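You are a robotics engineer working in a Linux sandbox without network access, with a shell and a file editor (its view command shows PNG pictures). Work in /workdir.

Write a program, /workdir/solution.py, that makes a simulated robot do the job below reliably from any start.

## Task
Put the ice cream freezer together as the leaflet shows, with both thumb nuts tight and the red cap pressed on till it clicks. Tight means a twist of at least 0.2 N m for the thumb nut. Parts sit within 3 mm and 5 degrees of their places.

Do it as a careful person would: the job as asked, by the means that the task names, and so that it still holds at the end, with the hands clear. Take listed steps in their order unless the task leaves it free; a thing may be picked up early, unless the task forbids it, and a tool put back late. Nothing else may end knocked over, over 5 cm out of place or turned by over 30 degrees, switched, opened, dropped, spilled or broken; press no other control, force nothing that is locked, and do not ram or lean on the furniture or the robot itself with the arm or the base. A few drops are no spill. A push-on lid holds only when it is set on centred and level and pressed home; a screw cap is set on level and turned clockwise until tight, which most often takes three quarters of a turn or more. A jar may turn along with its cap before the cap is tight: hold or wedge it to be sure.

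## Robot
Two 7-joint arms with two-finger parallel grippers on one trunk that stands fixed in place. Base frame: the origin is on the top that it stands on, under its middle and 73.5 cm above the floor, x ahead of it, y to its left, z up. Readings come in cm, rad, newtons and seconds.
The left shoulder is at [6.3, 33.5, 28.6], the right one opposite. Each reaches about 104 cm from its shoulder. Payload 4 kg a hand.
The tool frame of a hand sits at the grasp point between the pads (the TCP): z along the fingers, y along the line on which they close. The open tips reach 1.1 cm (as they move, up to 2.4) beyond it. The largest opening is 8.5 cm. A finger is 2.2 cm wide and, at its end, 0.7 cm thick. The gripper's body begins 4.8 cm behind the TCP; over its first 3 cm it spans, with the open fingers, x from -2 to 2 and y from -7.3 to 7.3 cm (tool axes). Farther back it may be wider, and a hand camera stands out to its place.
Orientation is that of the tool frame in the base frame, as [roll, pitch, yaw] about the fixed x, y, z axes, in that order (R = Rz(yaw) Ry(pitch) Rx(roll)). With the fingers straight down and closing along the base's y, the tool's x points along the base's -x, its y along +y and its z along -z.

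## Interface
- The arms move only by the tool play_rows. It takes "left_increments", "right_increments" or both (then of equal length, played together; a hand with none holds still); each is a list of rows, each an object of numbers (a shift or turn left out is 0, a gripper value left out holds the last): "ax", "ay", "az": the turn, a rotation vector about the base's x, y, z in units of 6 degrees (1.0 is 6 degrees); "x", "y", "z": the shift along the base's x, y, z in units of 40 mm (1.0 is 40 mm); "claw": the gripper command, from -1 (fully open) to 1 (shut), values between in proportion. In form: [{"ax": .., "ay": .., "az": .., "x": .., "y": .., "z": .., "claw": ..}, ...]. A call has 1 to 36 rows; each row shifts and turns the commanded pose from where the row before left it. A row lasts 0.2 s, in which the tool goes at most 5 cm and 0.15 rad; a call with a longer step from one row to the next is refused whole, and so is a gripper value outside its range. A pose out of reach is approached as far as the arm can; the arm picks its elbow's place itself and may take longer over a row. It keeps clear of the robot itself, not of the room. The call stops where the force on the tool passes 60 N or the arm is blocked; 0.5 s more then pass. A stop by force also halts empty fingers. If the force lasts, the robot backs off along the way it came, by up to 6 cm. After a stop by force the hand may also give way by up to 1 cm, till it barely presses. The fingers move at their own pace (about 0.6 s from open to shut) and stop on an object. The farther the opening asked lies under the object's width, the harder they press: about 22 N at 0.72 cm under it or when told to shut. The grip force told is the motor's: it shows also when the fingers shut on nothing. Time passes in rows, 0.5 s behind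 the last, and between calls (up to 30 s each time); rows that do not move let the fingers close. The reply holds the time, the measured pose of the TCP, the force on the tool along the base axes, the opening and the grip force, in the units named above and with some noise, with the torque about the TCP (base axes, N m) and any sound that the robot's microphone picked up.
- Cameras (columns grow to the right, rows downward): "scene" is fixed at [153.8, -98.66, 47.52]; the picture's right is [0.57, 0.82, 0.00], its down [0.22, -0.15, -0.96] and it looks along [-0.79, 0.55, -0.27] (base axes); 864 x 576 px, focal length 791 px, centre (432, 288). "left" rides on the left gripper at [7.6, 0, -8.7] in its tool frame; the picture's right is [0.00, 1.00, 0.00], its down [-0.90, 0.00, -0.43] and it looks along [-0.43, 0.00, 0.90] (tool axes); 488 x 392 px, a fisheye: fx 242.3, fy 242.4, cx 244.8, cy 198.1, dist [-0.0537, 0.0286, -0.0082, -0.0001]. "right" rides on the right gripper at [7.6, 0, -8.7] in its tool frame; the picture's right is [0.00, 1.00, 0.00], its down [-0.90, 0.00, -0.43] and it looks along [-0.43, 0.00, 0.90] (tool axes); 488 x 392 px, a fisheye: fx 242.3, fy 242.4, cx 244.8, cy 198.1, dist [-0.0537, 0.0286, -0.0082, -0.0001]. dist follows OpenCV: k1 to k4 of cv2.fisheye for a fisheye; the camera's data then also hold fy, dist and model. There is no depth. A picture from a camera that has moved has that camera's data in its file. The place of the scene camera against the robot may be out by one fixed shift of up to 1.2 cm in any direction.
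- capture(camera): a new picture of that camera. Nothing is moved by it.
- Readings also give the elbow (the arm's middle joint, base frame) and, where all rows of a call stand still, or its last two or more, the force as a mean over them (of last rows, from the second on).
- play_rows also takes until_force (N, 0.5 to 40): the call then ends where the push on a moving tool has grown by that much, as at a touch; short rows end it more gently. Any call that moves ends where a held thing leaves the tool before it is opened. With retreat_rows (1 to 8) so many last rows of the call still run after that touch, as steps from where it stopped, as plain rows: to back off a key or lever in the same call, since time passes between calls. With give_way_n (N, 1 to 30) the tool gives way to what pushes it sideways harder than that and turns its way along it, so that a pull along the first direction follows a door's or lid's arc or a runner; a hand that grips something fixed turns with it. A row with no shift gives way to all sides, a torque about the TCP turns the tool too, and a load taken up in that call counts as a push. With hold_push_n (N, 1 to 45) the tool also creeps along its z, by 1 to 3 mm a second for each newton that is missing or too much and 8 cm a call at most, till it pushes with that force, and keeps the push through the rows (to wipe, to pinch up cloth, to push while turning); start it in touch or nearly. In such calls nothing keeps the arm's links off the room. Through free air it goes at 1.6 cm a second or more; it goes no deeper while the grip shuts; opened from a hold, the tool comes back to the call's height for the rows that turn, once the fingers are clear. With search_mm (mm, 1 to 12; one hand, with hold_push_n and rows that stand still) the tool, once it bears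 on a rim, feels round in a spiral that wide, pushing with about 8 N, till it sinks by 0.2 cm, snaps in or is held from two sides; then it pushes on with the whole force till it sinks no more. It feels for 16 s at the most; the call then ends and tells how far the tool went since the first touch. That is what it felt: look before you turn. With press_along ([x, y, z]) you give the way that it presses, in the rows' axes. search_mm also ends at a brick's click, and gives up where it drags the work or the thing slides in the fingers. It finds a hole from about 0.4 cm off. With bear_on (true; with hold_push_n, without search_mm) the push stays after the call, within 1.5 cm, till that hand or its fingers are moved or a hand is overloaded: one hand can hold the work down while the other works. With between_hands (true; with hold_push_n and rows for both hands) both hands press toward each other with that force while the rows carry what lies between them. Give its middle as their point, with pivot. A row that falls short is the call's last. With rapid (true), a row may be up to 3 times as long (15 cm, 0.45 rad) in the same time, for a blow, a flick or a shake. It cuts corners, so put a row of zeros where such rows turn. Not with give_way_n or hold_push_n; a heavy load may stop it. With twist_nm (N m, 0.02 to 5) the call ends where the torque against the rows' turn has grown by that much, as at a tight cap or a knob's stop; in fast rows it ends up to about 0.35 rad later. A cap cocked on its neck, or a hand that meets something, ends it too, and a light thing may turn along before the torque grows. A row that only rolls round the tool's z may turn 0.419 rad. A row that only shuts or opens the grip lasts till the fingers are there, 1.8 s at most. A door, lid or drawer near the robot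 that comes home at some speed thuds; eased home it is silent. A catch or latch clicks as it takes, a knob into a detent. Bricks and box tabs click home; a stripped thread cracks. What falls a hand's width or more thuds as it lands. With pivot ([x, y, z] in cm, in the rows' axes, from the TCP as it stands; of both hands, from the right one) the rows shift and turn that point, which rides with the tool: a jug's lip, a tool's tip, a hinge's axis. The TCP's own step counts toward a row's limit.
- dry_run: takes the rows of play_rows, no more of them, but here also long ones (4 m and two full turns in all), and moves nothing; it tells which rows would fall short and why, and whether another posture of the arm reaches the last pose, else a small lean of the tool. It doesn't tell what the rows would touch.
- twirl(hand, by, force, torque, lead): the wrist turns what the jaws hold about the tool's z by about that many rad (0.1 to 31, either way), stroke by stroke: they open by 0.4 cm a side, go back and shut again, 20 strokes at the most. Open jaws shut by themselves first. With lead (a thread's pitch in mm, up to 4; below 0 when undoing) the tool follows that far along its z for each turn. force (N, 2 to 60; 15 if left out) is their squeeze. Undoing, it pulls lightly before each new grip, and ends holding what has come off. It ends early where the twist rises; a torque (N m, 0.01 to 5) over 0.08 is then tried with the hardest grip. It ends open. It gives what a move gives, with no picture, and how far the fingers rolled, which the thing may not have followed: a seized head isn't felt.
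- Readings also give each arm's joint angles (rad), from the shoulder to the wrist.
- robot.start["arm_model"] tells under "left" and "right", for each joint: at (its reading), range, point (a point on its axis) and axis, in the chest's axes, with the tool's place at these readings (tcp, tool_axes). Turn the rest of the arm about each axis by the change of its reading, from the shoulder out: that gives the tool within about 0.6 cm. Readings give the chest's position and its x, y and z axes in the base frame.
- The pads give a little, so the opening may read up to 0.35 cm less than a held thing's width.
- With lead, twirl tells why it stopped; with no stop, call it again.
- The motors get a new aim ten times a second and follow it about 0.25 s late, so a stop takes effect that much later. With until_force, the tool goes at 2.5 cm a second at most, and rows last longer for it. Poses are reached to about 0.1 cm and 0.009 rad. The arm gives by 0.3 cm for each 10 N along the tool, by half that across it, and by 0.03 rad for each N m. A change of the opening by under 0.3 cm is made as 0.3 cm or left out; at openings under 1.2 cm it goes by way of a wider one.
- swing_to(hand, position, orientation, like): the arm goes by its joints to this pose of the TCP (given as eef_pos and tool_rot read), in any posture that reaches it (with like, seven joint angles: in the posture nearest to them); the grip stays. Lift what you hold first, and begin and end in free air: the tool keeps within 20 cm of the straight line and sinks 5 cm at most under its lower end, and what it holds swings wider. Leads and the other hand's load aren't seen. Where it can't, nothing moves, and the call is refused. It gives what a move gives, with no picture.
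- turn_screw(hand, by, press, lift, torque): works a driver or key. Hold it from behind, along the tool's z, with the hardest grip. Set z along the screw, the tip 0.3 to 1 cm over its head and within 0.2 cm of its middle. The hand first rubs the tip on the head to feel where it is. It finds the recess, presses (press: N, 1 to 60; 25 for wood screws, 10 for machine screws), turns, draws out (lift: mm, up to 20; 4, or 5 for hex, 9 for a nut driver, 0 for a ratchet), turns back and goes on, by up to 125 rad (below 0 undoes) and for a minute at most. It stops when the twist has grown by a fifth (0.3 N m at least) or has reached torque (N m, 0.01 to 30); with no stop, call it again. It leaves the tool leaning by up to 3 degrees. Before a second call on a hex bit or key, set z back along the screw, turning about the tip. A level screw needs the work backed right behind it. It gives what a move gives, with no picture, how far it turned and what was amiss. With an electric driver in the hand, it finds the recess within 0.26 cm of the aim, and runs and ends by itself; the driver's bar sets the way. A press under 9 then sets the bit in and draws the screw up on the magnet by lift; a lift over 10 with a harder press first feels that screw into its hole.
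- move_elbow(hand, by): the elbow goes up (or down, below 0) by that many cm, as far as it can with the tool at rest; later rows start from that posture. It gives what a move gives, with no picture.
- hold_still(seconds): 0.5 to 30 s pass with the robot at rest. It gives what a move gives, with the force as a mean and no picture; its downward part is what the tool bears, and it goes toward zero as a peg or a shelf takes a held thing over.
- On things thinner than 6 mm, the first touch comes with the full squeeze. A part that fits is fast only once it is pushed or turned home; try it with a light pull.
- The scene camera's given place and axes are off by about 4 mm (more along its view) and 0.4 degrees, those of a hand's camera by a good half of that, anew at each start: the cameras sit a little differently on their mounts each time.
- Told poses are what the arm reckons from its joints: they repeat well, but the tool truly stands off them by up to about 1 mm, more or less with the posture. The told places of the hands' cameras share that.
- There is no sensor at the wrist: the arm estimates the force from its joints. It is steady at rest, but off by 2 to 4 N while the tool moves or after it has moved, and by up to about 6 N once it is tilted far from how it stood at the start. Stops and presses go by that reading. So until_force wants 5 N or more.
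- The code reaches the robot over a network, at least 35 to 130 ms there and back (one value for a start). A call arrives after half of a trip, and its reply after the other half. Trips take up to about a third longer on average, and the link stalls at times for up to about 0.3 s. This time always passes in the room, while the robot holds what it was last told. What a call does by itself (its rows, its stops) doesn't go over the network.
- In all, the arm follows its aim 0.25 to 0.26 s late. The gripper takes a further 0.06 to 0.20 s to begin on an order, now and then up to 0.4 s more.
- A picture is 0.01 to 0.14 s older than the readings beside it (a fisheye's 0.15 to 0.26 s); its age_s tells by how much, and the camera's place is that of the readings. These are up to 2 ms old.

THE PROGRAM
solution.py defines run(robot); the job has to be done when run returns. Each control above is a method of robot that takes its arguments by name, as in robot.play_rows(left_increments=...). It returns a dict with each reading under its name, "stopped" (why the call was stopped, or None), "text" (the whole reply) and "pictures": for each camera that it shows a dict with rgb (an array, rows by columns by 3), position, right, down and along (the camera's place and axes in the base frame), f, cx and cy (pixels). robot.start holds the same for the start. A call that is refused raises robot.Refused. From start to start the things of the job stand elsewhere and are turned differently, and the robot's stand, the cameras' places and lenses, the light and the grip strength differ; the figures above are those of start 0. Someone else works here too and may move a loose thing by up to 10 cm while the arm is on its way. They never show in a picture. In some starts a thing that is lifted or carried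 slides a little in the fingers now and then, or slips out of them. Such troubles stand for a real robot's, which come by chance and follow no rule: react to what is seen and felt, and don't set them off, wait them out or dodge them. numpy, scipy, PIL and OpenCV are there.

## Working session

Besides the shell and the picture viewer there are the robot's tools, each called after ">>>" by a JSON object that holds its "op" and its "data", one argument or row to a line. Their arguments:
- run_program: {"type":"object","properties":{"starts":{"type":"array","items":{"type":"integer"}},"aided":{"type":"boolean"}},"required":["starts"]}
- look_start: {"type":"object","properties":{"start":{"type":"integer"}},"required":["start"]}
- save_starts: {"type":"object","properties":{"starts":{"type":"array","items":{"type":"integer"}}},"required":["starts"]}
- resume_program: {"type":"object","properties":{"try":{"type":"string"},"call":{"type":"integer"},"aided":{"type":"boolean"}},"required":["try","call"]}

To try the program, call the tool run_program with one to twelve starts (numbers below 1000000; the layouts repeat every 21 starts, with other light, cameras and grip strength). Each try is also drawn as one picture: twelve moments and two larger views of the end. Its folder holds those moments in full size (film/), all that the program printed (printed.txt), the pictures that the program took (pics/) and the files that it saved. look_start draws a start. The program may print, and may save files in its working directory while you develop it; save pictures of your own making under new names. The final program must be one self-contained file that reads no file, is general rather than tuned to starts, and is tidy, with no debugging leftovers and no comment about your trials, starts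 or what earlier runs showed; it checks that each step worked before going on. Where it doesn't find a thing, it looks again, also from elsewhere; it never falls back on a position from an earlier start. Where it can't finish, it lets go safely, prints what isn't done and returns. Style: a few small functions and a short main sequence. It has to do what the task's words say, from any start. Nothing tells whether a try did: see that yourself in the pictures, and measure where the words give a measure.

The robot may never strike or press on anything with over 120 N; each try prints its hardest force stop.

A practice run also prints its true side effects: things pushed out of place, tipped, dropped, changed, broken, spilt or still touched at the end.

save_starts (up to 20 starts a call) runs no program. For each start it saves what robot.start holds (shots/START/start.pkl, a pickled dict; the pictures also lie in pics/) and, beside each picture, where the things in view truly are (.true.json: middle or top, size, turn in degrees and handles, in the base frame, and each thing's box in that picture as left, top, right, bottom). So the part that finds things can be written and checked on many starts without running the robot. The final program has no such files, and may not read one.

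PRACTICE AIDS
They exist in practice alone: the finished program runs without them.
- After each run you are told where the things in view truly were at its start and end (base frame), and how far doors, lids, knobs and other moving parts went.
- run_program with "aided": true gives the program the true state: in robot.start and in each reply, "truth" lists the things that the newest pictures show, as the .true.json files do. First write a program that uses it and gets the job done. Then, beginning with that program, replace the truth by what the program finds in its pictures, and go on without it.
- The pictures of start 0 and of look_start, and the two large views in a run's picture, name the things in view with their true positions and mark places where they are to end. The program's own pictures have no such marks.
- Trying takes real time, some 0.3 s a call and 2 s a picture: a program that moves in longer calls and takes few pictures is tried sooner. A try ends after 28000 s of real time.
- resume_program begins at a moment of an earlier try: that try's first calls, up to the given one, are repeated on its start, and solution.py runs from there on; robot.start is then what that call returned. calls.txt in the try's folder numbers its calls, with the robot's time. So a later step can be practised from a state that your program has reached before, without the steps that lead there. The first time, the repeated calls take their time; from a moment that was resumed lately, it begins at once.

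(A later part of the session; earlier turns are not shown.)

View /workdir/tmp/a.png

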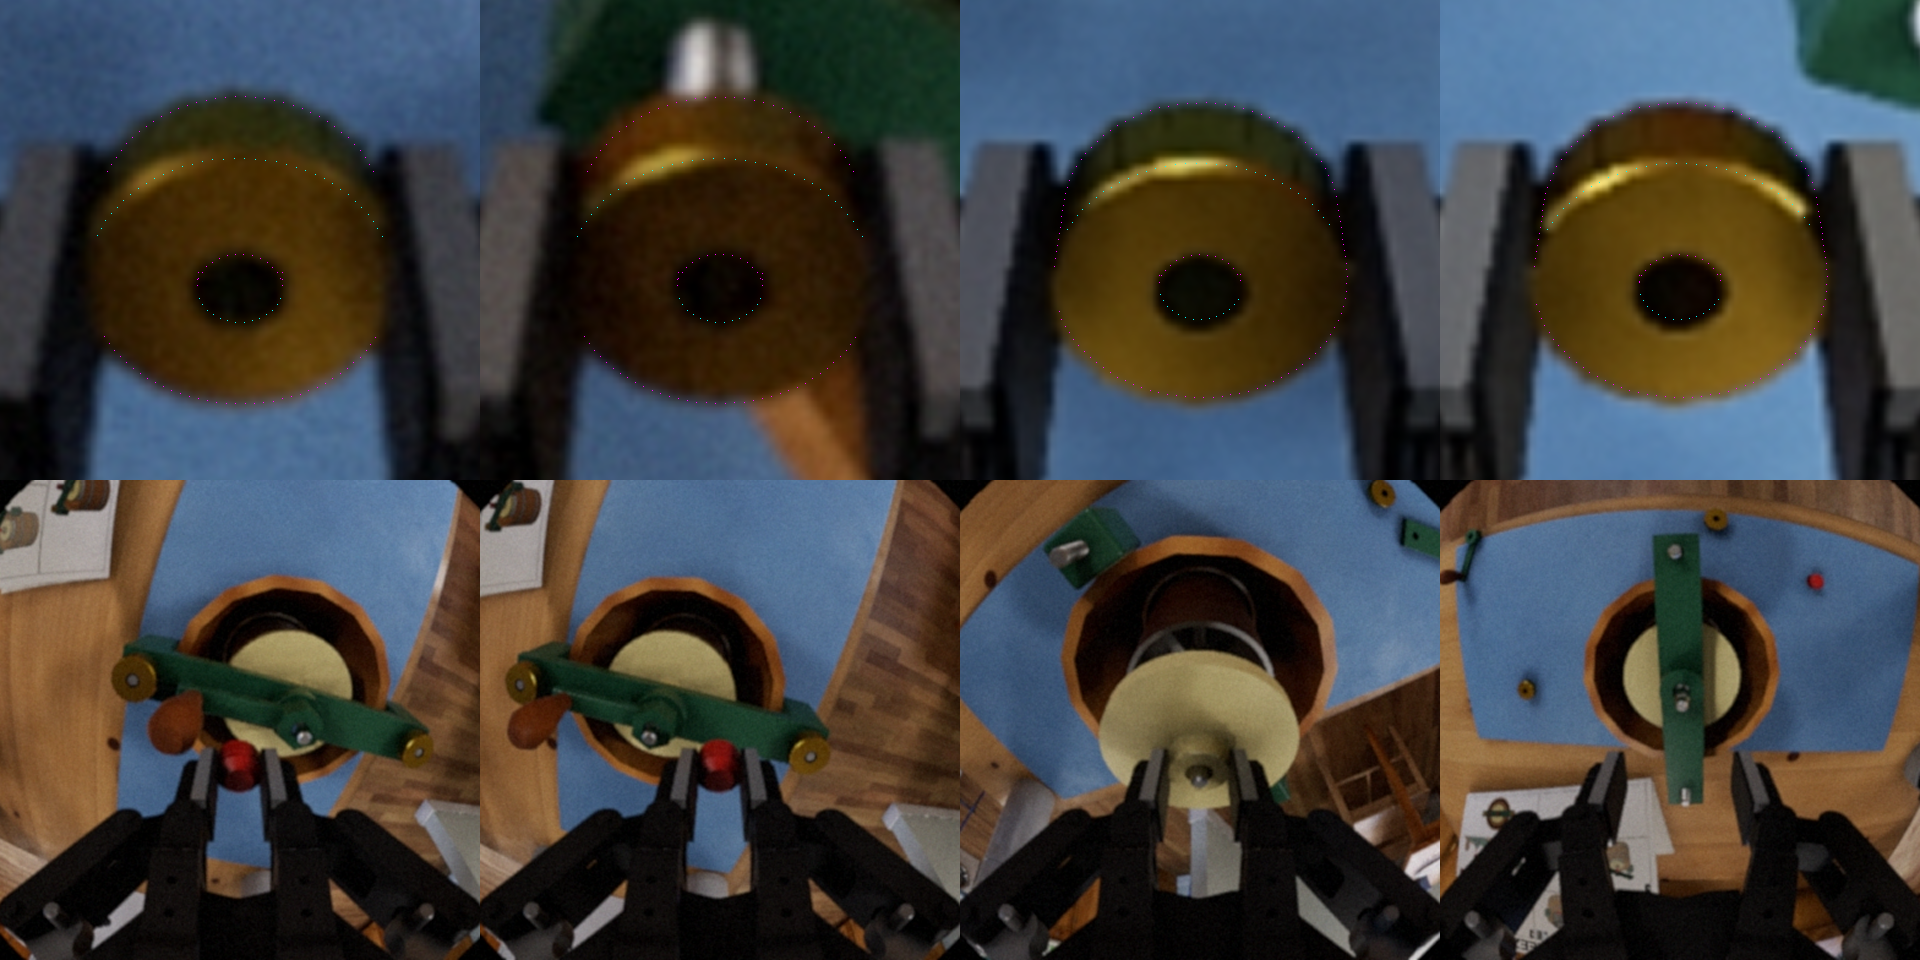

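```bash
cd /workdir && ls && wc -l src/*.py && cat src/a_geometry.py src/b_parts.py
```

```text
data
dev
pics
runs
shots
solution.py
src
start0
tmp
tools
  255 src/a_geometry.py
  108 src/b_parts.py
  284 src/c_vision.py
   98 src/d_arm.py
  156 src/e_cell.py
  110 src/f_scout.py
  132 src/g_hand.py
  151 src/h_job.py
 1294 total
"""Assemble the ice cream freezer with the right arm and its hand camera.

Every part is found by its colours, measured by fitting its edges in several
pictures, stood upright if need be, and lowered into place by sight and touch.
Lengths are in cm, angles in rad, and poses are 4 x 4 matrices in the base frame.
"""
from copy import copy
from functools import cached_property, lru_cache
from itertools import islice, product

import cv2
import numpy as np
from scipy.linalg import block_diag
from scipy.spatial.transform import Rotation

X, Y, Z = np.eye(3)


class Trouble(Exception):
    """A step did not go as planned; the text says how."""


# ---------------------------------------------------------------- geometry

def unit(v):
    v = np.asarray(v, float)
    return v / np.maximum(np.linalg.norm(v, axis=-1, keepdims=True), 1e-12)


def pose(place=(0, 0, 0), axes=np.eye(3)):
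    """One pose or a stack of poses from places and rotation matrices."""
    place = np.asarray(place, float)
    T = np.zeros(np.broadcast_shapes(place.shape[:-1], axes.shape[:-2]) + (4, 4))
    T[..., :3, :3], T[..., :3, 3], T[..., 3, 3] = axes, place, 1
    return T


def turn(vector):
    """The pose that turns about the origin by a rotation vector."""
    return pose(axes=Rotation.from_rotvec(vector.reshape(-1, 3)).as_matrix().reshape(vector.shape + (3,)))


def nudge(step):
    """The pose for a shift and a rotation vector, given as six numbers."""
    return pose(step[..., :3]) @ turn(step[..., 3:])


def step_of(T):
    return np.concatenate([T[..., :3, 3], Rotation.from_matrix(T[..., :3, :3]).as_rotvec()], -1)


def step_change(T):
    """The matrix that carries a small nudge from the frame T into the frame that T is given in."""
    axes = T[:3, :3]
    return np.block([[axes, np.cross(T[:3, 3], axes, axis=0)], [np.zeros((3, 3)), axes]])


def inverse(T):
    return np.linalg.inv(T)


def apply(T, points):
    return points @ T[..., :3, :3].swapaxes(-1, -2) + T[..., None, :3, 3]


def tilt_of(T):
    return np.arccos(np.clip(T[..., 2, 2], -1, 1))


def yaw_of(T):
    return np.arctan2(T[..., 1, 0], T[..., 0, 0])


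def level(T):
    """The pose turned upright by the shortest way."""
    axis = unit(np.cross(T[:3, 2], Z) + 1e-9 * T[:3, 0])
    return pose(T[:3, 3], (turn(axis * tilt_of(T)) @ T)[:3, :3])


def line(start, end, count):
    """Poses along the straight way from one pose to another."""
    share = np.linspace(0, 1, count)[:, None]
    axes = (turn(share * step_of(end @ inverse(start))[3:]) @ start)[:, :3, :3]
    return pose(start[:3, 3] + share * (end - start)[:3, 3], axes)


def around(count, start=0.0):
    return start + 2 * np.pi * np.arange(count) / count


def spread_out(points, count):
    """An order of points in which each of the first ones lies as far as can be from those before it."""
    first, gaps = [], np.full(len(points), np.inf)
    for _ in range(count):
        first.append(gaps.argmax())
        gaps = np.minimum(gaps, np.linalg.norm(points - points[first[-1]], axis=1))
    return np.concatenate([first, np.flatnonzero(gaps)])


# ---------------------------------------------------------------- shapes

SAMPLES = 150
SIDES = np.array([(np.sqrt(1 - z * z) * np.cos(2.4 * k), np.sqrt(1 - z * z) * np.sin(2.4 * k), z)
                  for k, z in enumerate(np.linspace(-0.997, 0.997, 300))])


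class Hull:
    """A convex body of one colour, spanned by level rings of corners."""

    def __init__(self, colour, rings):
        rings = np.array(rings, float)
        ends = np.broadcast_to(rings[[0, -1]].mean(1, keepdims=True), (2,) + rings.shape[1:])
        self.colour, self.grid = colour, np.concatenate([ends[:1], rings, ends[1:]])
        self.beside = np.roll(self.grid, -1, 1)
        self.normals = unit(np.cross(self.beside[1:] - self.grid[:-1], self.grid[1:] - self.beside[:-1]))
        planes = np.dstack([self.normals, -(self.normals * self.grid[1:]).sum(2)]).reshape(-1, 4)
        self.planes = np.unique(planes.round(5), axis=0)

    def distance(self, points):
        return (points @ self.planes[:, :3].T + self.planes[:, 3]).max(-1)

    def crossing(self, starts, ways):
        """Where rays enter and leave the body; they miss it if they leave first."""
        slope = ways @ self.planes[:, :3].T + 1e-9
        at = -(starts @ self.planes[:, :3].T + self.planes[:, 3]) / slope
        return np.where(slope < 0, at, 0).max(1), np.where(slope > 0, at, np.inf).min(1)

    def edges(self, facing=1):
        """Each edge's two ends and the normals of its two faces; a bore's walls face inward."""
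        normals = self.normals.copy()
        normals[1:-1] *= facing
        rims = self.grid[1:-1], self.beside[1:-1], normals[:-1], normals[1:]
        ribs = self.grid[1:-2], self.grid[2:-1], np.roll(normals, 1, 1)[1:-1], normals[1:-1]
        return np.concatenate([np.stack(kind, 2).reshape(-1, 4, 3) for kind in (rims, ribs)])

    def scatter(self, density, rng):
        """Points strewn evenly over the surface, and their normals."""
        a, b, c, d = self.grid[:-1], self.beside[:-1], self.beside[1:], self.grid[1:]
        corners = np.concatenate([np.stack(three, 2).reshape(-1, 3, 3) for three in ((a, b, c), (a, c, d))])
        area = np.linalg.norm(np.cross(*(corners[:, 1:] - corners[:, :1]).swapaxes(0, 1)), axis=1).cumsum() / 2
        chosen = np.searchsorted(area, np.arange(0.5, area[-1] * density) / density)
        points = np.einsum("nk,nkd->nd", rng.dirichlet([1, 1, 1], len(chosen)), corners[chosen])
        return points, np.tile(self.normals.reshape(-1, 3), (2, 1))[chosen]


def lathe(colour, profile, sides=32, x=0.0, start=0.0):
    """A round or many-sided hull from (radius, height) pairs."""
    return Hull(colour, [[(x + r * np.cos(a), r * np.sin(a), z) for a in around(sides, start)] for r, z in profile])


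def rod(colour, radius, bottom, top, **options):
    return lathe(colour, [(radius, bottom), (radius, top)], **options)


def box(colour, xs, ys, zs, lean=(0, 0)):
    """A box between pairs of bounds; lean shifts its top."""
    (x0, x1), (y0, y1) = sorted(xs), sorted(ys)
    ring = np.array([(x0, y0, 0), (x1, y0, 0), (x1, y1, 0), (x0, y1, 0)])
    return Hull(colour, [ring + (0, 0, zs[0]), ring + (*lean, zs[1])])


class Body:
    """Convex solids, each given as a Hull or as a pair of a Hull and its bore."""

    def __init__(self, *solids):
        self.solids = [solid if isinstance(solid, tuple) else (solid, None) for solid in solids]
        self.corners = np.concatenate([hull.grid[1:-1].reshape(-1, 3) for hull, _ in self.solids])
        self.middle = (self.corners.min(0) + self.corners.max(0)) / 2
        self.radius = np.linalg.norm(self.corners - self.middle, axis=1).max()

    def distance(self, points):
        """How far points lie outside the material, at least; below zero inside it."""
        return np.min([np.maximum(hull.distance(points), -bore.distance(points)) if bore else hull.distance(points)
                       for hull, bore in self.solids], axis=0)

    def hides(self, points, eye):
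        """Which points the body hides from an eye."""
        hidden = np.zeros(len(points), bool)
        for hull, bore in self.solids:
            enter, leave = hull.crossing(points, eye - points)
            hit = enter < np.minimum(leave, 1)
            if bore:
                free_from, free_to = bore.crossing(points, eye - points)
                hit &= (free_from > enter + 1e-4) | (free_to < np.minimum(leave, 1) - 1e-4)
            hidden |= hit
        return hidden


class Shape(Body):
    """A body with points along its edges and on its surface, to be matched with pictures."""

    def __init__(self, main_colour, *solids):
        super().__init__(*solids)
        self.main_colour = main_colour
        self._trace_edges(spacing=np.clip(self.radius / 35, 0.1, 0.6))
        self._cover_surface(density=np.clip(150 / self.radius ** 2, 0.3, 30))
        self.cloud = np.concatenate([self.skin, self.edge[self.sharp]])

    def _trace_edges(self, spacing):
        edges = np.concatenate([body.edges(facing) for hull, bore in self.solids
                                for body, facing in ((hull, 1), (bore, -1)) if body])
        counts = np.ceil(np.linalg.norm(edges[:, 1] - edges[:, 0], axis=1) / spacing).astype(int)
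        share = np.concatenate([(np.arange(n) + 0.5) / n for n in counts])[:, None]
        start, end, left, right = np.repeat(edges, counts, axis=0).swapaxes(0, 1)
        points = start + share * (end - start)
        bare = self.distance(points + 0.04 * unit(left + right)) > 0
        self.edge, self.tangent = points[bare], unit(end - start)[bare]
        self.faces = np.stack([left, right])[:, bare]
        self.sharp = (left * right).sum(1)[bare] < 0.8

    def _cover_surface(self, density):
        rng, rows = np.random.default_rng(0), []
        for hull, bore in self.solids:
            for body, facing in ((hull, 1), (bore, -1)) if bore else ((hull, 1),):
                points, normals = body.scatter(density, rng)
                rows.append(np.column_stack([points, facing * normals, np.full(len(points), body.colour)]))
        rows = rng.permutation(np.concatenate(rows))
        outside, inside = (self.distance(rows[:, :3] + side * rows[:, 3:6]) for side in (0.02, -0.02))
        rows = rows[(outside > 0) & (inside < 0)]
        rows = rows[spread_out(rows[:, :6] * [1, 1, 1, *[0.3] * 3], SAMPLES)]
        self.skin, self.normal, self.colour = rows[:, :3], rows[:, 3:6], rows[:, 6].astype(int)
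        self.area = len(rows) / density

    def near(self, point, radius):
        """The same shape with only its edges near a point."""
        part, kept = copy(self), np.linalg.norm(self.edge - point, axis=1) < radius
        part.edge, part.tangent, part.faces, part.sharp = self.edge[kept], self.tangent[kept], self.faces[:, kept], self.sharp[kept]
        return part

    @cached_property
    def seen(self):
        """How much of each of the first surface points shows toward each of the SIDES."""
        points, normals = self.skin[:SAMPLES], self.normal[:SAMPLES]
        return np.array([(normals * unit(eye - points)).sum(1).clip(0) * ~self.hides(points + 0.02 * normals, eye)
                         for eye in self.middle + (20 + self.radius) * SIDES])


class Thing:
    """A shape with a name and a pose; the pose is None while it has not been found."""

    def __init__(self, name, shape, place=None):
        self.name, self.shape, self.pose = name, shape, place

    @property
    def centre(self):
        return self.pose[:3] @ np.append(self.shape.middle, 1)

    def hides(self, points, eye):
        local = apply(inverse(self.pose), np.vstack([points, eye]))
        aside = np.cross(unit(local[:-1] - local[-1]), self.shape.middle - local[-1])
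        hidden = np.linalg.norm(aside, axis=1) < self.shape.radius
        hidden[hidden] = self.shape.hides(local[:-1][hidden], local[-1])
        return hidden


# ---------------------------------------------------------------- the parts and the robot

BLUE, WOOD, PINE, GREEN, RED, BRASS, CREAM, STEEL, WHITE, BROWN, BLACK = range(11)
BOTH = (1, -1)
BOARD_TOP, STUD_X = 1.2, 9.9
HEXAGON = {"sides": 6, "start": np.pi / 2}


def paddle(half, top, across=False):
    """One open frame of the dasher, with its foot."""
    bars = [((-3.66, 3.66), (0, 0.78)), ((-half, half), (top - 0.78, top))]
    bars += [((side * half, side * (half - 0.78)), (0, top)) for side in BOTH]
    return [box(WHITE, *((span, (-0.38, 0.38))[::-1 if across else 1]), heights) for span, heights in bars]


BOARD = Shape(BLUE, box(BLUE, (-36, 36), (-16.5, 16.5), (0, BOARD_TOP)))
TUB = Shape(PINE, (lathe(WOOD, [(7.6, 0), (8.58, 13.05)], 16), lathe(PINE, [(6.8, 1.4), (7.66, 13.05)], 16)),
            *[box(GREEN, (side * 8.46, side * 11.34), (-1.42, 1.42), (10.9, 15.1)) for side in BOTH],
            *[rod(STEEL, 0.38, 15.1, 17.6, sides=16, x=side * STUD_X) for side in BOTH])
CAN = Shape(STEEL, (rod(STEEL, 4.32, 0, 12.2), rod(BLACK, 3.97, 0.4, 12.2)))
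DASHER = Shape(WHITE, *paddle(3.66, 9.13), *paddle(2.39, 6.9, across=True), rod(STEEL, 0.53, 0, 15.6, sides=16),
               rod(STEEL, 0.49, 15.6, 17.25, **HEXAGON), rod(STEEL, 0.34, 17.25, 18.2, sides=16))
LID = Shape(CREAM, (rod(CREAM, 4.77, 0, 1.09), rod(CREAM, 4.4, 0, 0.8)),
            (rod(CREAM, 1.37, 1.09, 2.3), rod(BLACK, 0.57, 1.09, 2.3)))
BRIDGE = Shape(GREEN, (rod(GREEN, 1.52, 0.93, 2.2), rod(BLACK, 0.59, 0.93, 2.2)),
               *[(box(GREEN, (0, side * 11.3), (-1.6, 1.6), (0, 0.93)), rod(BLACK, 0.5, 0, 0.93, x=side * STUD_X))
                 for side in BOTH])
NUT = Shape(BRASS, *[(rod(BRASS, radius, *heights), rod(BLACK, 0.37, *heights))
                     for radius, heights in ((0.85, (0, 0.45)), (1.33, (0.45, 1.5)))])
CRANK = Shape(GREEN, (rod(GREEN, 1.26, 0, 1.74, **HEXAGON), rod(BLACK, 0.5, 0, 1.74, **HEXAGON)),
              box(GREEN, (1.0, 6.96), (-0.61, 0.61), (0, 0.7)),
              lathe(BROWN, [(0.54, 0.7), (0.9, 2.8), (1.1, 4.2), (1.03, 5.1), (0.7, 5.7)], 24, x=6.1))
CAP = Shape(RED, (lathe(RED, [(0.98, 0), (0.98, 1.37), (0.59, 1.8)]), rod(RED, 0.38, 0, 1.0)))

TABLE = np.array([(-15, -45, 0), (102, 2, 0)])
LEAFLET_SIDE = Body(box(WHITE, (35, 115), (-1, 45), (0, 28), lean=(0, 10)))
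MAST = Shape(BLACK, box(BLACK, (-11, 8), (-4.5, 4.5), (0, 12)), box(BLACK, (-2.5, 2), (-2, 2), (10, 70), lean=(-11, 0)))
PEDESTAL = Shape(WHITE, rod(WHITE, 4.8, 0, 22, sides=16), rod(WHITE, 6.5, 22, 34, sides=16))
CAMERA = np.array([7.6, 0, -8.7])
FULL_OPENING = 8.5
DOWN = turn(np.pi * Y)


def tip_reach(opening):
    """How far the finger tips stand beyond the TCP; they swing on an arc."""
    return min(np.sqrt(5.715 ** 2 - (opening / 2 - 0.49) ** 2) - 3.2, 2.44)


@lru_cache(None)
def gripper_body(opening):
    """The fingers and the palm in the tool frame."""
    inner, tip = opening / 2, tip_reach(opening)
    finger = [(1.1, (inner, inner + 0.7), (tip - 3.75, tip)), (1.1, (inner + 0.7, inner + 1.25), (tip - 4.4, tip - 0.6)),
              (1.9, (inner, max(inner + 3.3, 6.3)), (-10, tip - 4))]
    return Body(*[box(BLACK, (-half, half), side * np.array(ys), zs) for half, ys, zs in finger for side in BOTH],
                box(BLACK, (-2, 2), (-4.2, 4.2), (-10, -4.8)))


@lru_cache(None)
def hand_body(opening):
    """The gripper with its camera and the wrist behind it."""
    return Body(*gripper_body(opening).solids, box(BLACK, (-5.6, 9.7), (-2, 2), (-12, -8.3)),
                box(BLACK, (3.5, 8.5), (-4.5, 4.5), (-17.5, -12)),
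                rod(WHITE, 4.0, -17, -10, sides=8), rod(WHITE, 5.2, -36, -17, sides=8))


def pinch(width, height, bite, yaws, cost=0, x=0, asides=(0,)):
    """The grasps of one place on a part, from all sides: the tool's pose on the part, the width and a cost for each.

    The finger tips pass the place by the bite, or by less at a higher cost.
    """
    yaw, aside, lean, less = np.transpose(list(product(yaws, asides, around(24), (0, 0.3, 0.6))))[..., None]
    tools = pose((x, 0, height)) @ turn(yaw * Z) @ pose(aside * Y) @ turn(lean * Y) @ DOWN @ pose((bite - less - tip_reach(width)) * Z)
    return tools, np.full(len(tools), width), cost + 4 * less[:, 0]


class Part(Thing):
    """A loose part. It is seated on a point of its base, a part or the tub, at a height over the tub's foot."""

    def __init__(self, name, shape, base, point, height, yaws, *pinches):
        super().__init__(name, shape)
        self.base, self.point, self.height, self.yaws, self.mounted = base, np.array(point, float), height, yaws, False
        self.grasps, self.widths, self.costs = map(np.concatenate, zip(*pinches))

    def seats(self, tub):
        """The poses in which it is in its place."""
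        x, y, _ = self.base.pose[:3] @ np.append(self.point, 1)
        return pose((x, y, tub.pose[2, 3] + self.height)) @ turn((yaw_of(tub.pose) + self.yaws)[:, None] * Z)


def freezer():
    """The tub, and its parts in the leaflet's order."""
    tub, any_way, lengthwise, makeshift = Thing("tub", TUB), around(24), around(2), 3
    can = Part("can", CAN, tub, (0, 0, 13), 1.4, any_way, pinch(0.35, 11, 1.4, around(12), asides=(4.15, -4.15)))
    dasher = Part("dasher", DASHER, can, (0, 0, 12), 1.8, lengthwise, pinch(1.08, 13.2, 1.3, around(24)))
    tip = dasher, (0, 0, 17)
    lid = Part("lid", LID, *tip, 12.8, any_way, pinch(2.75, 1.8, 0.45, around(24)),
               pinch(0.37, 0.4, 0.15, around(12), makeshift, asides=(4.58, -4.58)))
    bridge = Part("bridge", BRIDGE, tub, (0, 0, 13), 15.2, lengthwise, pinch(3.2, 0.6, 0.3, lengthwise),
                  pinch(3.04, 1.65, 0.45, around(12), makeshift))
    nuts = [Part(f"{name} thumb nut", NUT, tub, (side * STUD_X, 0, 17), 16.9, any_way, pinch(2.7, 1, 0.6, around(24)))
            for name, side in zip(("first", "second"), BOTH)]
    crank = Part("crank", CRANK, *tip, 17.4, lengthwise, pinch(2.52, 0.95, 0.6, lengthwise),
                 pinch(2.18, 1.2, 0.4, around(6, np.pi / 6), makeshift), pinch(2.2, 4.2, 0.7, around(12), makeshift, x=6.1))
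    cap = Part("red cap", CAP, *tip, 19.2, any_way, pinch(1.96, 1, 0.55, around(24)))
    return tub, [can, dasher, lid, bridge, *nuts, crank, cap]
```

```bash
cd /workdir && cat src/c_vision.py src/d_arm.py
```

```text
# ---------------------------------------------------------------- pictures

GOOD_FIT, FAIR_FIT = 0.56, 0.4
SHADES = {  # each colour as it runs from deep shade to glare, in RGB
    BLUE: [(35, 52, 75), (70, 100, 135), (91, 129, 168), (111, 154, 190), (160, 195, 225)],
    WOOD: [(70, 48, 28), (134, 96, 58), (165, 126, 78), (195, 158, 102), (222, 200, 165)],
    PINE: [(12, 3, 1), (50, 18, 4), (100, 52, 13), (141, 88, 35), (190, 135, 75)],
    GREEN: [(10, 29, 22), (30, 64, 46), (44, 90, 64), (67, 110, 88), (165, 190, 172)],
    RED: [(48, 7, 11), (92, 16, 18), (144, 26, 24), (175, 50, 48), (210, 125, 125)],
    BRASS: [(150, 90, 10), (95, 55, 5), (37, 29, 6), (78, 57, 9), (125, 94, 20), (200, 168, 55), (255, 230, 95),
            (254, 252, 200), (255, 255, 255)],
    CREAM: [(110, 104, 72), (154, 143, 102), (192, 186, 140), (215, 209, 163), (245, 240, 204), (232, 218, 160),
            (205, 190, 130), (160, 143, 90)],
    STEEL: [(33, 41, 52), (50, 62, 78), (75, 84, 95), (110, 110, 112), (205, 205, 208)],
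    WHITE: [(85, 85, 85), (120, 120, 120), (152, 152, 150), (185, 186, 185), (235, 235, 233)],
    BROWN: [(26, 10, 7), (52, 23, 12), (89, 44, 23), (123, 68, 45), (165, 118, 98)],
    BLACK: [(2, 2, 2), (8, 8, 7), (16, 17, 16), (30, 31, 29), (60, 60, 57)],
}


@lru_cache(None)
def colour_evidence():
    """For each RGB value (in steps of 8), how much it speaks for each colour against board and table: -1 to 1.

    One more row at the end stands for pixels that tell nothing.
    """
    rgb = 8.0 * np.indices((32, 32, 32)).reshape(3, -1).T + 3.5
    to_tints = np.array([[0.4, 0.4, 0.4], [0.7, 0, -0.7], [0.9, -1.8, 0.9]]).T
    likeness = np.zeros((len(rgb), len(SHADES)))
    for colour, shades in SHADES.items():
        for shade in np.concatenate([np.linspace(a, b, 5) for a, b in zip(shades, shades[1:])]):
            spread = 5 + 0.06 * shade.mean()
            likeness[:, colour] += (1 + (((rgb - shade) @ to_tints / spread) ** 2).sum(1) / 6) ** -4.5 / spread ** 3
    ground = 2 * likeness[:, [BLUE, WOOD]].sum(1, keepdims=True) - 2 * likeness * np.isin(list(SHADES), (BLUE, WOOD)) + 2e-5
    return np.vstack([(likeness - ground) / (likeness + ground), np.zeros(len(SHADES))]).astype(np.float32)


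def camera_pose(picture):
    axes = np.column_stack([picture["right"], picture["down"], picture["along"]])
    return pose(picture["position"], Rotation.from_matrix(axes).as_matrix())


class View:
    """One picture of the hand's fisheye camera. Its riders are the hand and what that held, as they stood."""

    def __init__(self, picture, riders, mount):
        self.told, self.riders, self.mount = camera_pose(picture), riders, mount
        self.focal, self.centre = np.array([picture["f"], picture["fy"]]), np.array([picture["cx"], picture["cy"]])
        self.lens = np.append(picture["dist"][::-1], 1)
        self.image = cv2.GaussianBlur(picture["rgb"].astype(np.float32), (0, 0), 0.7)

    @property
    def camera(self):
        return self.told @ self.mount

    @property
    def eye(self):
        return self.camera[:3, 3]

    def from_hand(self):
        """The same view in the tool frame."""
        view, hand = copy(self), self.riders[0]
        view.told, view.riders = inverse(hand.pose) @ self.told, [Thing(hand.name, hand.shape, pose())]
        return view

    def pixels(self, local):
        aside = np.maximum(np.hypot(local[..., 0], local[..., 1]), 1e-9)
        angle = np.minimum(np.arctan2(aside, local[..., 2]), 1.4)
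        return local[..., :2] * (angle * np.polyval(self.lens, angle ** 2) / aside)[..., None] * self.focal + self.centre

    def project(self, points, T=np.eye(4)):
        """The pixels of points that are given in the frame T."""
        return self.pixels(apply(inverse(self.camera) @ T, points))

    def shows(self, pixels):
        inside = (pixels > 4).all(-1) & (pixels < np.array(self.image.shape[1::-1]) - 5).all(-1)
        return inside & (np.linalg.norm((pixels - self.centre) / self.focal, axis=-1) < 1)

    def silhouette(self, things):
        mask = np.zeros(self.image.shape[:2], np.uint8)
        for thing in things:
            for hull, _ in thing.shape.solids:
                ends = hull.edges()[:, :2]
                pixels = self.project(np.linspace(ends[:, 0], ends[:, 1], 5).reshape(-1, 3), thing.pose)
                if self.shows(pixels).any():
                    cv2.fillConvexPoly(mask, cv2.convexHull(np.int32(pixels.round())), 1)
        return cv2.dilate(mask, None) > 0

    def colour_codes(self, known):
        """Each pixel's row in colour_evidence, with the hand, the known things and the leaflet's paper blanked out."""
        codes = self.image.astype(int) // 8 @ [1024, 32, 1]
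        paper = self.silhouette([Thing("leaflet", LEAFLET_SIDE, pose())]) & (colour_evidence()[codes, WHITE] > -0.5)
        unseen = ~self.shows(np.dstack(np.indices(codes.shape)[::-1])) | self.silhouette([*self.riders, *known])
        return np.where(paper | unseen, -1, codes)

    def nearest_edges(self, pixels, across, reach):
        """How far across from some pixels the picture has its edge, and how clear that is (0 to 1)."""
        steps, along = np.arange(-reach - 1, reach + 1.01, 0.5), across[:, ::-1] * [1, -1]
        strips = [(pixels + side * along)[:, None] + steps[:, None] * across[:, None] for side in (-1, 0, 1)]
        profile = np.mean([cv2.remap(self.image, strip.astype(np.float32), None, cv2.INTER_CUBIC) for strip in strips], 0)
        slope = np.linalg.norm(profile[:, 2:] - profile[:, :-2], axis=2)
        before, here, after, steps = slope[:, :-2], slope[:, 1:-1], slope[:, 2:], steps[2:-2]
        merit = ((here >= before) & (here > after)) * np.sqrt(here) * np.exp(-(steps / reach) ** 2)
        best = np.arange(len(pixels)), merit.argmax(1)
        offsets = steps[best[1]] + 0.25 * (before - after)[best] / np.minimum((before - 2 * here + after)[best], -1e-6)
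        return np.where(merit[best] > 0, offsets, reach), np.clip((here[best] - 3) / 12, 0, 1) * (merit[best] > 0)


def outline(shape, T, view, others):
    """Which edge points of a shape a view shows, and how much each counts: the contour most."""
    eye = apply(inverse(T), view.eye[None])[0]
    left, right = (shape.faces * unit(eye - shape.edge)).sum(2)
    chosen = np.flatnonzero((left * right < 0) | (shape.sharp & (np.minimum(left, right) > 0.15)))
    chosen = chosen[view.shows(view.project(shape.edge[chosen], T))]
    points = shape.edge[chosen] + 0.04 * unit(shape.faces[:, chosen].sum(0))
    hidden = shape.hides(points, eye)
    for other in (*view.riders, *others):
        hidden |= other.hides(apply(T, points), view.eye)
    chosen = chosen[~hidden]
    return chosen, np.where((left * right)[chosen] < 0, 1, 0.3)


def edge_misfit(shape, T, view, chosen, reach):
    """The picture's edges against the shape's: offsets in pixels, clearness, and their change with a nudge of T."""
    points = shape.edge[chosen]
    pixels = view.project(points, T)
    slopes = np.stack([view.project(points + 0.01 * axis, T) - pixels for axis in np.eye(3)], 1) / 0.01
    across = unit(np.einsum("nk,nkd->nd", shape.tangent[chosen], slopes))[:, ::-1] * [1, -1]
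    by_shift = np.einsum("nkd,nd->nk", slopes, across)
    return *view.nearest_edges(pixels, across, reach), np.hstack([by_shift, np.cross(points, by_shift)])


def refine(shape, T, views, others, doubt, reaches=(4, 3, 2, 1.5, 1.5), calibrate=False):
    """Fit a pose to the edges in some views, staying within its doubt.

    Returns the pose and the share of its outline that lies on edges. With calibrate, the camera's mount is fitted too.
    """
    doubts = block_diag(doubt, doubt_of((0.25, 0.25, 0.5), 0.004) * (1 if calibrate else 1e-4))
    stiffness = inverse(doubts @ doubts.T)
    start, share = T, 0.0
    for count, reach in enumerate(reaches):
        if count % 2 == 0:
            outlines = [outline(shape, T, view, others) for view in views]
        gone = np.append(step_of(inverse(start) @ T), step_of(views[0].mount) * calibrate)
        matrix, pull, matched, total = stiffness.copy(), -stiffness @ gone, 0.0, 20.0
        for view, (chosen, counts) in zip(views, outlines):
            if len(chosen):
                offsets, clearness, slopes = edge_misfit(shape, T, view, chosen, reach)
                slopes = np.hstack([slopes, -slopes @ step_change(inverse(T) @ view.camera)])
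                weights = 2 * counts * clearness / (1 + (3 * offsets / reach) ** 2) ** 2
                matrix, pull = matrix + slopes.T * weights @ slopes, pull + slopes.T * weights @ offsets
                matched, total = matched + counts * clearness @ np.exp(-offsets ** 2), total + counts.sum()
        step, share = np.linalg.solve(matrix, pull), matched / total
        T = T @ nudge(step[:6])
        if calibrate:
            views[0].mount[:] = views[0].mount @ nudge(step[6:])
    return T, share


def refit(shape, T, views, others, doubt, tries=20):
    """Like refine, but a poor fit is tried again from other starts, up to three times its doubt away."""
    rng, best = np.random.default_rng(0), refine(shape, T, views, others, doubt)
    for _ in range(tries):
        if best[1] < GOOD_FIT:
            start = (T if rng.random() < 0.5 else best[0]) @ nudge(doubt @ rng.normal(size=6) * 3 * rng.random())
            best = max(best, refine(shape, start, views, others, doubt, (6, 4, 3, 2, 1.5, 1.5)), key=lambda fit: fit[1])
    return best


def doubt_of(shift, spin, frame=np.eye(4)):
    """How unsure a pose is, as a matrix: by some cm along and some rad about the axes of a frame that is given in it."""
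    return step_change(frame) * np.maximum([*np.broadcast_to(shift, 3), *np.broadcast_to(spin, 3)], 1e-3)


# ---------------------------------------------------------------- finding a shape in pictures

class Search:
    """Looks for a shape between two corners in some views: by its colours first, then by its edges."""

    def __init__(self, shape, low, high, views, known, board):
        self.shape, self.low, self.high = shape, np.array(low, float), np.array(high, float)
        self.views, self.known, self.board = views, known, board
        self.codes = [view.colour_codes(known) for view in views]
        self.rng = np.random.default_rng(len(views))

    def evidence(self, points, poses, colours):
        """For each view, how well its pixels agree with the colours of points, and how near these are."""
        for view, codes in zip(self.views, self.codes):
            local = apply(inverse(view.camera) @ poses, points)
            column, row = np.moveaxis((view.pixels(local) + 0.5).astype(int), -1, 0)
            found = codes[row.clip(0, len(codes) - 1), column.clip(0, codes.shape[1] - 1)]
            yield colour_evidence()[found, colours], 900 / np.einsum("...k,...k", local, local).clip(100)

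    def votes(self, points):
        """How many views show the shape's main colour at points, less those that do not."""
        return sum(agreement for agreement, _ in self.evidence(points, pose(), self.shape.main_colour))

    def coverage(self, poses, count=SAMPLES):
        """How much of the pictures the shape at each pose covers: with the right colours less the wrong, and in all."""
        shape, right, whole = self.shape, 0, 1e-6
        centres = apply(poses, shape.middle[None])[:, 0]
        for view, (agreement, nearness) in zip(self.views, self.evidence(shape.skin[:count], poses, shape.colour[:count])):
            side = (np.einsum("nk,nkd->nd", view.eye - centres, poses[:, :3, :3]) @ SIDES.T).argmax(1)
            sizes = nearness * shape.seen[side, :count]
            right = right + (sizes * np.maximum(agreement, 0.4 * agreement)).mean(1)
            whole = whole + (sizes * (agreement != 0)).mean(1)
        return right - np.linalg.norm(centres - centres.clip(self.low, self.high), axis=1), whole

    def settle(self, poses, aloft):
        """The poses, set down on the board or the table; a share of them may stay aloft."""
        corners = apply(poses, self.shape.corners[::1 + len(self.shape.corners) // 70])
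        lift = (ground_height(self.board, corners) - corners[..., 2]).max(-1)
        return pose(np.where(self.rng.random(lift.shape) < aloft, lift.clip(0), lift)[..., None] * Z) @ poses

    def seeds(self, tumbled):
        """Poses strewn over the places that show the shape's main colour."""
        shape, rng, count = self.shape, self.rng, 3000 if tumbled else 1500
        points = rng.uniform(self.low, self.high, (int(np.clip(30 * np.prod(self.high - self.low) / shape.area, 1e4, 1e5)), 3))
        odds = self.votes(points).clip(0.03, 3) ** 4
        spots = rng.choice(points, count, p=odds / odds.sum())
        turns = pose(axes=Rotation.random(count, rng).as_matrix()) if tumbled else turn(rng.uniform(0, 7, (count, 1)) * Z)
        poses = pose(spots) @ turns @ pose(-rng.choice(shape.skin[shape.colour == shape.main_colour], count))
        return self.settle(poses, 0.3 * tumbled)

    def shaken(self, poses, scale, tumbled):
        """Each pose changed at random about the shape's middle."""
        shape, size = self.shape, poses.shape[:-2] + (6,)
        steps = self.rng.normal(size=size) * self.rng.random(size) ** 2 * scale * [*[shape.radius ** 0.7] * 3, tumbled, tumbled, 1]
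        return self.settle(poses @ pose(shape.middle) @ nudge(steps) @ pose(-shape.middle), 0.4 * tumbled)

    def improve(self, poses, scale, tumbled):
        """For each pose, the best of some random changes to it, and its merit."""
        changed = self.shaken(np.repeat(poses[:, None], 24, 1), scale, tumbled)
        changed[:, 0] = poses
        merits = self.coverage(changed.reshape(-1, 4, 4))[0].reshape(-1, 24)
        return changed[np.arange(len(poses)), merits.argmax(1)], merits.max(1)

    def candidates(self, tumbled):
        """Some unlike poses that agree well with the colours, either upright or any way up."""
        poses = self.seeds(tumbled)
        merits = self.coverage(poses, SAMPLES // 3)[0]
        for keep, scale in zip((60, 60, 40, 30, 24, 24, 24, 20, 20, 20), np.geomspace(0.9, 0.12, 10)):
            poses, merits = self.improve(poses[np.argsort(-merits)[:keep]], scale, tumbled)
        poses = poses[np.argsort(-merits)[:20 if tumbled else 10]]
        return poses[spread_out(apply(poses, self.shape.radius * np.array([0 * Z, Z])).reshape(-1, 6), 6)[:6 if tumbled else 4]]

    def fit(self, T, loose):
        """A pose fitted to the edges, after its quality (0 to 1), which also weighs its colours."""
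        radius = self.shape.radius
        doubt = doubt_of(0.3 * radius ** 0.5 * np.array([1, 1, loose]), 0.3 * np.array([loose, loose, 1]))
        T, share = refine(self.shape, T, self.views, self.known, doubt, np.geomspace(3.5 + 0.6 * min(radius, 20), 1.5, 6))
        right, whole = self.coverage(T[None])
        return share * np.clip(0.5 + right[0] / whole[0], 0, 1) * (1 - 0.02 * tilt_of(T)), T

    def best(self, loose, patience):
        """The likeliest pose after its quality; a poor one is shaken and fitted again. What is loose may lie any way up."""
        shape, poses = self.shape, self.candidates(False)
        if loose:
            tumbled = self.candidates(True)
            poses = np.concatenate([poses, tumbled, tumbled @ pose(shape.middle) @ turn(np.pi * X) @ pose(-shape.middle)])
        fits = [self.fit(T, loose) for T in poses]
        for _ in range(patience):
            fits.sort(key=lambda fit: -fit[0])
            if fits[0][0] < GOOD_FIT:
                fits.append(self.fit(self.shaken(fits[int(4 * self.rng.random() ** 2)][1], 3 / shape.radius ** 0.85, loose), loose))
        return max(fits, key=lambda fit: fit[0])


def find_board(views, known):
    """The pose of the board, from its blue as seen from above, and how well it fits."""
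    grid = np.dstack(np.meshgrid(*(np.arange(low, high, 0.5) for low, high in TABLE.T[:2]), BOARD_TOP))
    blue = cv2.morphologyEx(np.uint8(Search(BOARD, *TABLE, views, known, None).votes(grid) > 0.5), cv2.MORPH_OPEN, np.ones((5, 5)))
    centre, size, angle = cv2.minAreaRect(np.float32(grid[blue > 0, :2]))
    T = pose([*centre, 0]) @ turn(np.radians(angle + 90 * (size[0] < size[1])) * Z)
    return refine(BOARD, T, views, known, doubt_of(X + Y, 0.1 * Z), np.geomspace(14, 2, 8))


def ground_height(board, points):
    """The height of the board or the bare table under points."""
    if board.pose is None:
        return 0 * points[..., 2]
    return BOARD_TOP * (np.abs(apply(inverse(board.pose), points))[..., :2] < BOARD.corners.max(0)[:2]).all(-1)


# ---------------------------------------------------------------- the arm

UPPER_ARM, FOREARM, HAND_LENGTH = 42.08, 31.43, 30.95
JOINT_MARGIN = np.array([0.1, 0.1, 0.1, 0.06, 0.1, 0.08, 0.2])


class Arm:
    """One arm: its readings, its kinematics and its plain moves."""

    def __init__(self, robot, side):
        self.robot, self.side, self.reply, self.sounds = robot, side, robot.start, []
        model = robot.start["arm_model"][side]
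        chest = pose(robot.start["chest position"], np.transpose(robot.start["chest axes"]))
        self.zero, self.limits = np.array(model["at"]), np.array(model["range"])
        self.pivots, self.axes = apply(chest, np.array(model["point"])), unit(model["axis"]) @ chest[:3, :3].T
        self.home = chest @ pose(model["tcp"], Rotation.from_matrix(np.transpose(model["tool_axes"])).as_matrix())
        self.shoulder = np.append(self.pivots[0, :2], self.pivots[1, 2])

    def read(self, name):
        return np.array(self.reply[f"{self.side}_{name}"], float)

    @property
    def tool(self):
        return pose(self.read("eef_pos"), Rotation.from_euler("xyz", self.read("tool_rot")).as_matrix())

    @property
    def opening(self):
        return float(self.read("grip_width"))

    def tool_at(self, joints):
        T = np.eye(4)
        for pivot, axis, angle in zip(self.pivots, self.axes, (joints - self.zero).T):
            T = T @ pose(pivot) @ turn(np.multiply.outer(angle, axis)) @ pose(-pivot)
        return T @ self.home

    def posture(self, tools):
        """The joint angles, with the elbow up, that reach tool poses."""
        x, y, z = np.moveaxis(tools[..., :3, 3] - HAND_LENGTH * tools[..., :3, 2] - self.shoulder, -1, 0)
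        out, pan = np.hypot(x, y), np.arctan2(y, x)
        elbow = np.arccos(np.clip((out ** 2 + z ** 2 - UPPER_ARM ** 2 - FOREARM ** 2) / (2 * UPPER_ARM * FOREARM), -1, 1))
        lift = np.arctan2(out, z) - np.arctan2(FOREARM * np.sin(elbow), UPPER_ARM + FOREARM * np.cos(elbow))
        M = turn(-np.multiply.outer(lift + elbow, Y)) @ turn(-np.multiply.outer(pan, Z)) @ tools
        side = np.where(M[..., 0, 2] < -0.5 * np.abs(M[..., 1, 2]), -1, 1)
        roll = -np.arctan2(side * M[..., 1, 2], side * M[..., 0, 2])
        spin = np.arctan2(side * M[..., 2, 1], side * M[..., 2, 0])
        return np.stack([pan, lift, 0 * pan, elbow, roll, side * tilt_of(M), spin], -1)

    def strain(self, tools):
        """How awkward tool poses are for the arm: 0 at ease, infinite out of reach."""
        joints = self.posture(tools)
        room = np.minimum(joints - self.limits[:, 0], self.limits[:, 1] - joints) - JOINT_MARGIN
        room[..., 3] = np.minimum(room[..., 3], joints[..., 3] - 0.3)
        locked_wrist = np.exp(-(joints[..., 5] / 0.3) ** 2)
        cost = np.exp(-np.abs(room) / 0.2).sum(-1) + 2 * locked_wrist + joints ** 2 @ [0.3, 0, 0, 0, 0.1, 0, 0.04]
        return np.where((room > 0).all(-1), cost, np.inf)

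    def call(self, control, **arguments):
        """Use one of the robot's controls; returns why it was stopped, or an empty text."""
        try:
            self.reply = getattr(self.robot, control)(**arguments)
        except self.robot.Refused as refusal:
            raise Trouble(f"{control} was refused: {refusal}") from refusal
        self.sounds += [row for row in self.reply["text"].splitlines() if "heard" in row]
        return self.reply["stopped"] or ""

    def play(self, rows, **options):
        for first in range(0, len(rows), 36):
            stopped = self.call("play_rows", **{f"{self.side}_increments": rows[first:first + 36]}, **options)
            if stopped:
                return stopped
        return ""

    def move(self, goal, stride=3.0, **options):
        """Go straight to a pose in rows of the given length; returns why it was stopped, if it was."""
        shift, spin = (goal - self.tool)[:3, 3], step_of(goal @ inverse(self.tool))[3:]
        count = int(max(np.linalg.norm(shift) / stride, np.linalg.norm(spin) / 0.1)) + 1
        values = np.concatenate([shift / 4, np.degrees(spin) / 6]) / count
        return self.play([dict(zip(("x", "y", "z", "ax", "ay", "az"), values.tolist()))] * count, **options)

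    def settle(self, goal):
        """Go to a near pose and make up for what the arm falls short of it."""
        for _ in range(4):
            error = np.abs(step_of(inverse(self.tool) @ goal))
            if error[:3].max() > 0.02 or error[3:].max() > 0.002:
                self.move(goal, stride=1.0)

    def shift(self, by, **options):
        return self.move(pose(by) @ self.tool, **options)

    def swing(self, joints):
        goal = self.tool_at(joints)
        return self.call("swing_to", hand=self.side, position=goal[:3, 3].tolist(), like=joints.tolist(),
                         orientation=Rotation.from_matrix(goal[:3, :3]).as_euler("xyz").tolist())

    def grip(self, opening):
        self.play([{"claw": float(np.clip(1 - 2 * opening / FULL_OPENING, -1, 1))}])
```

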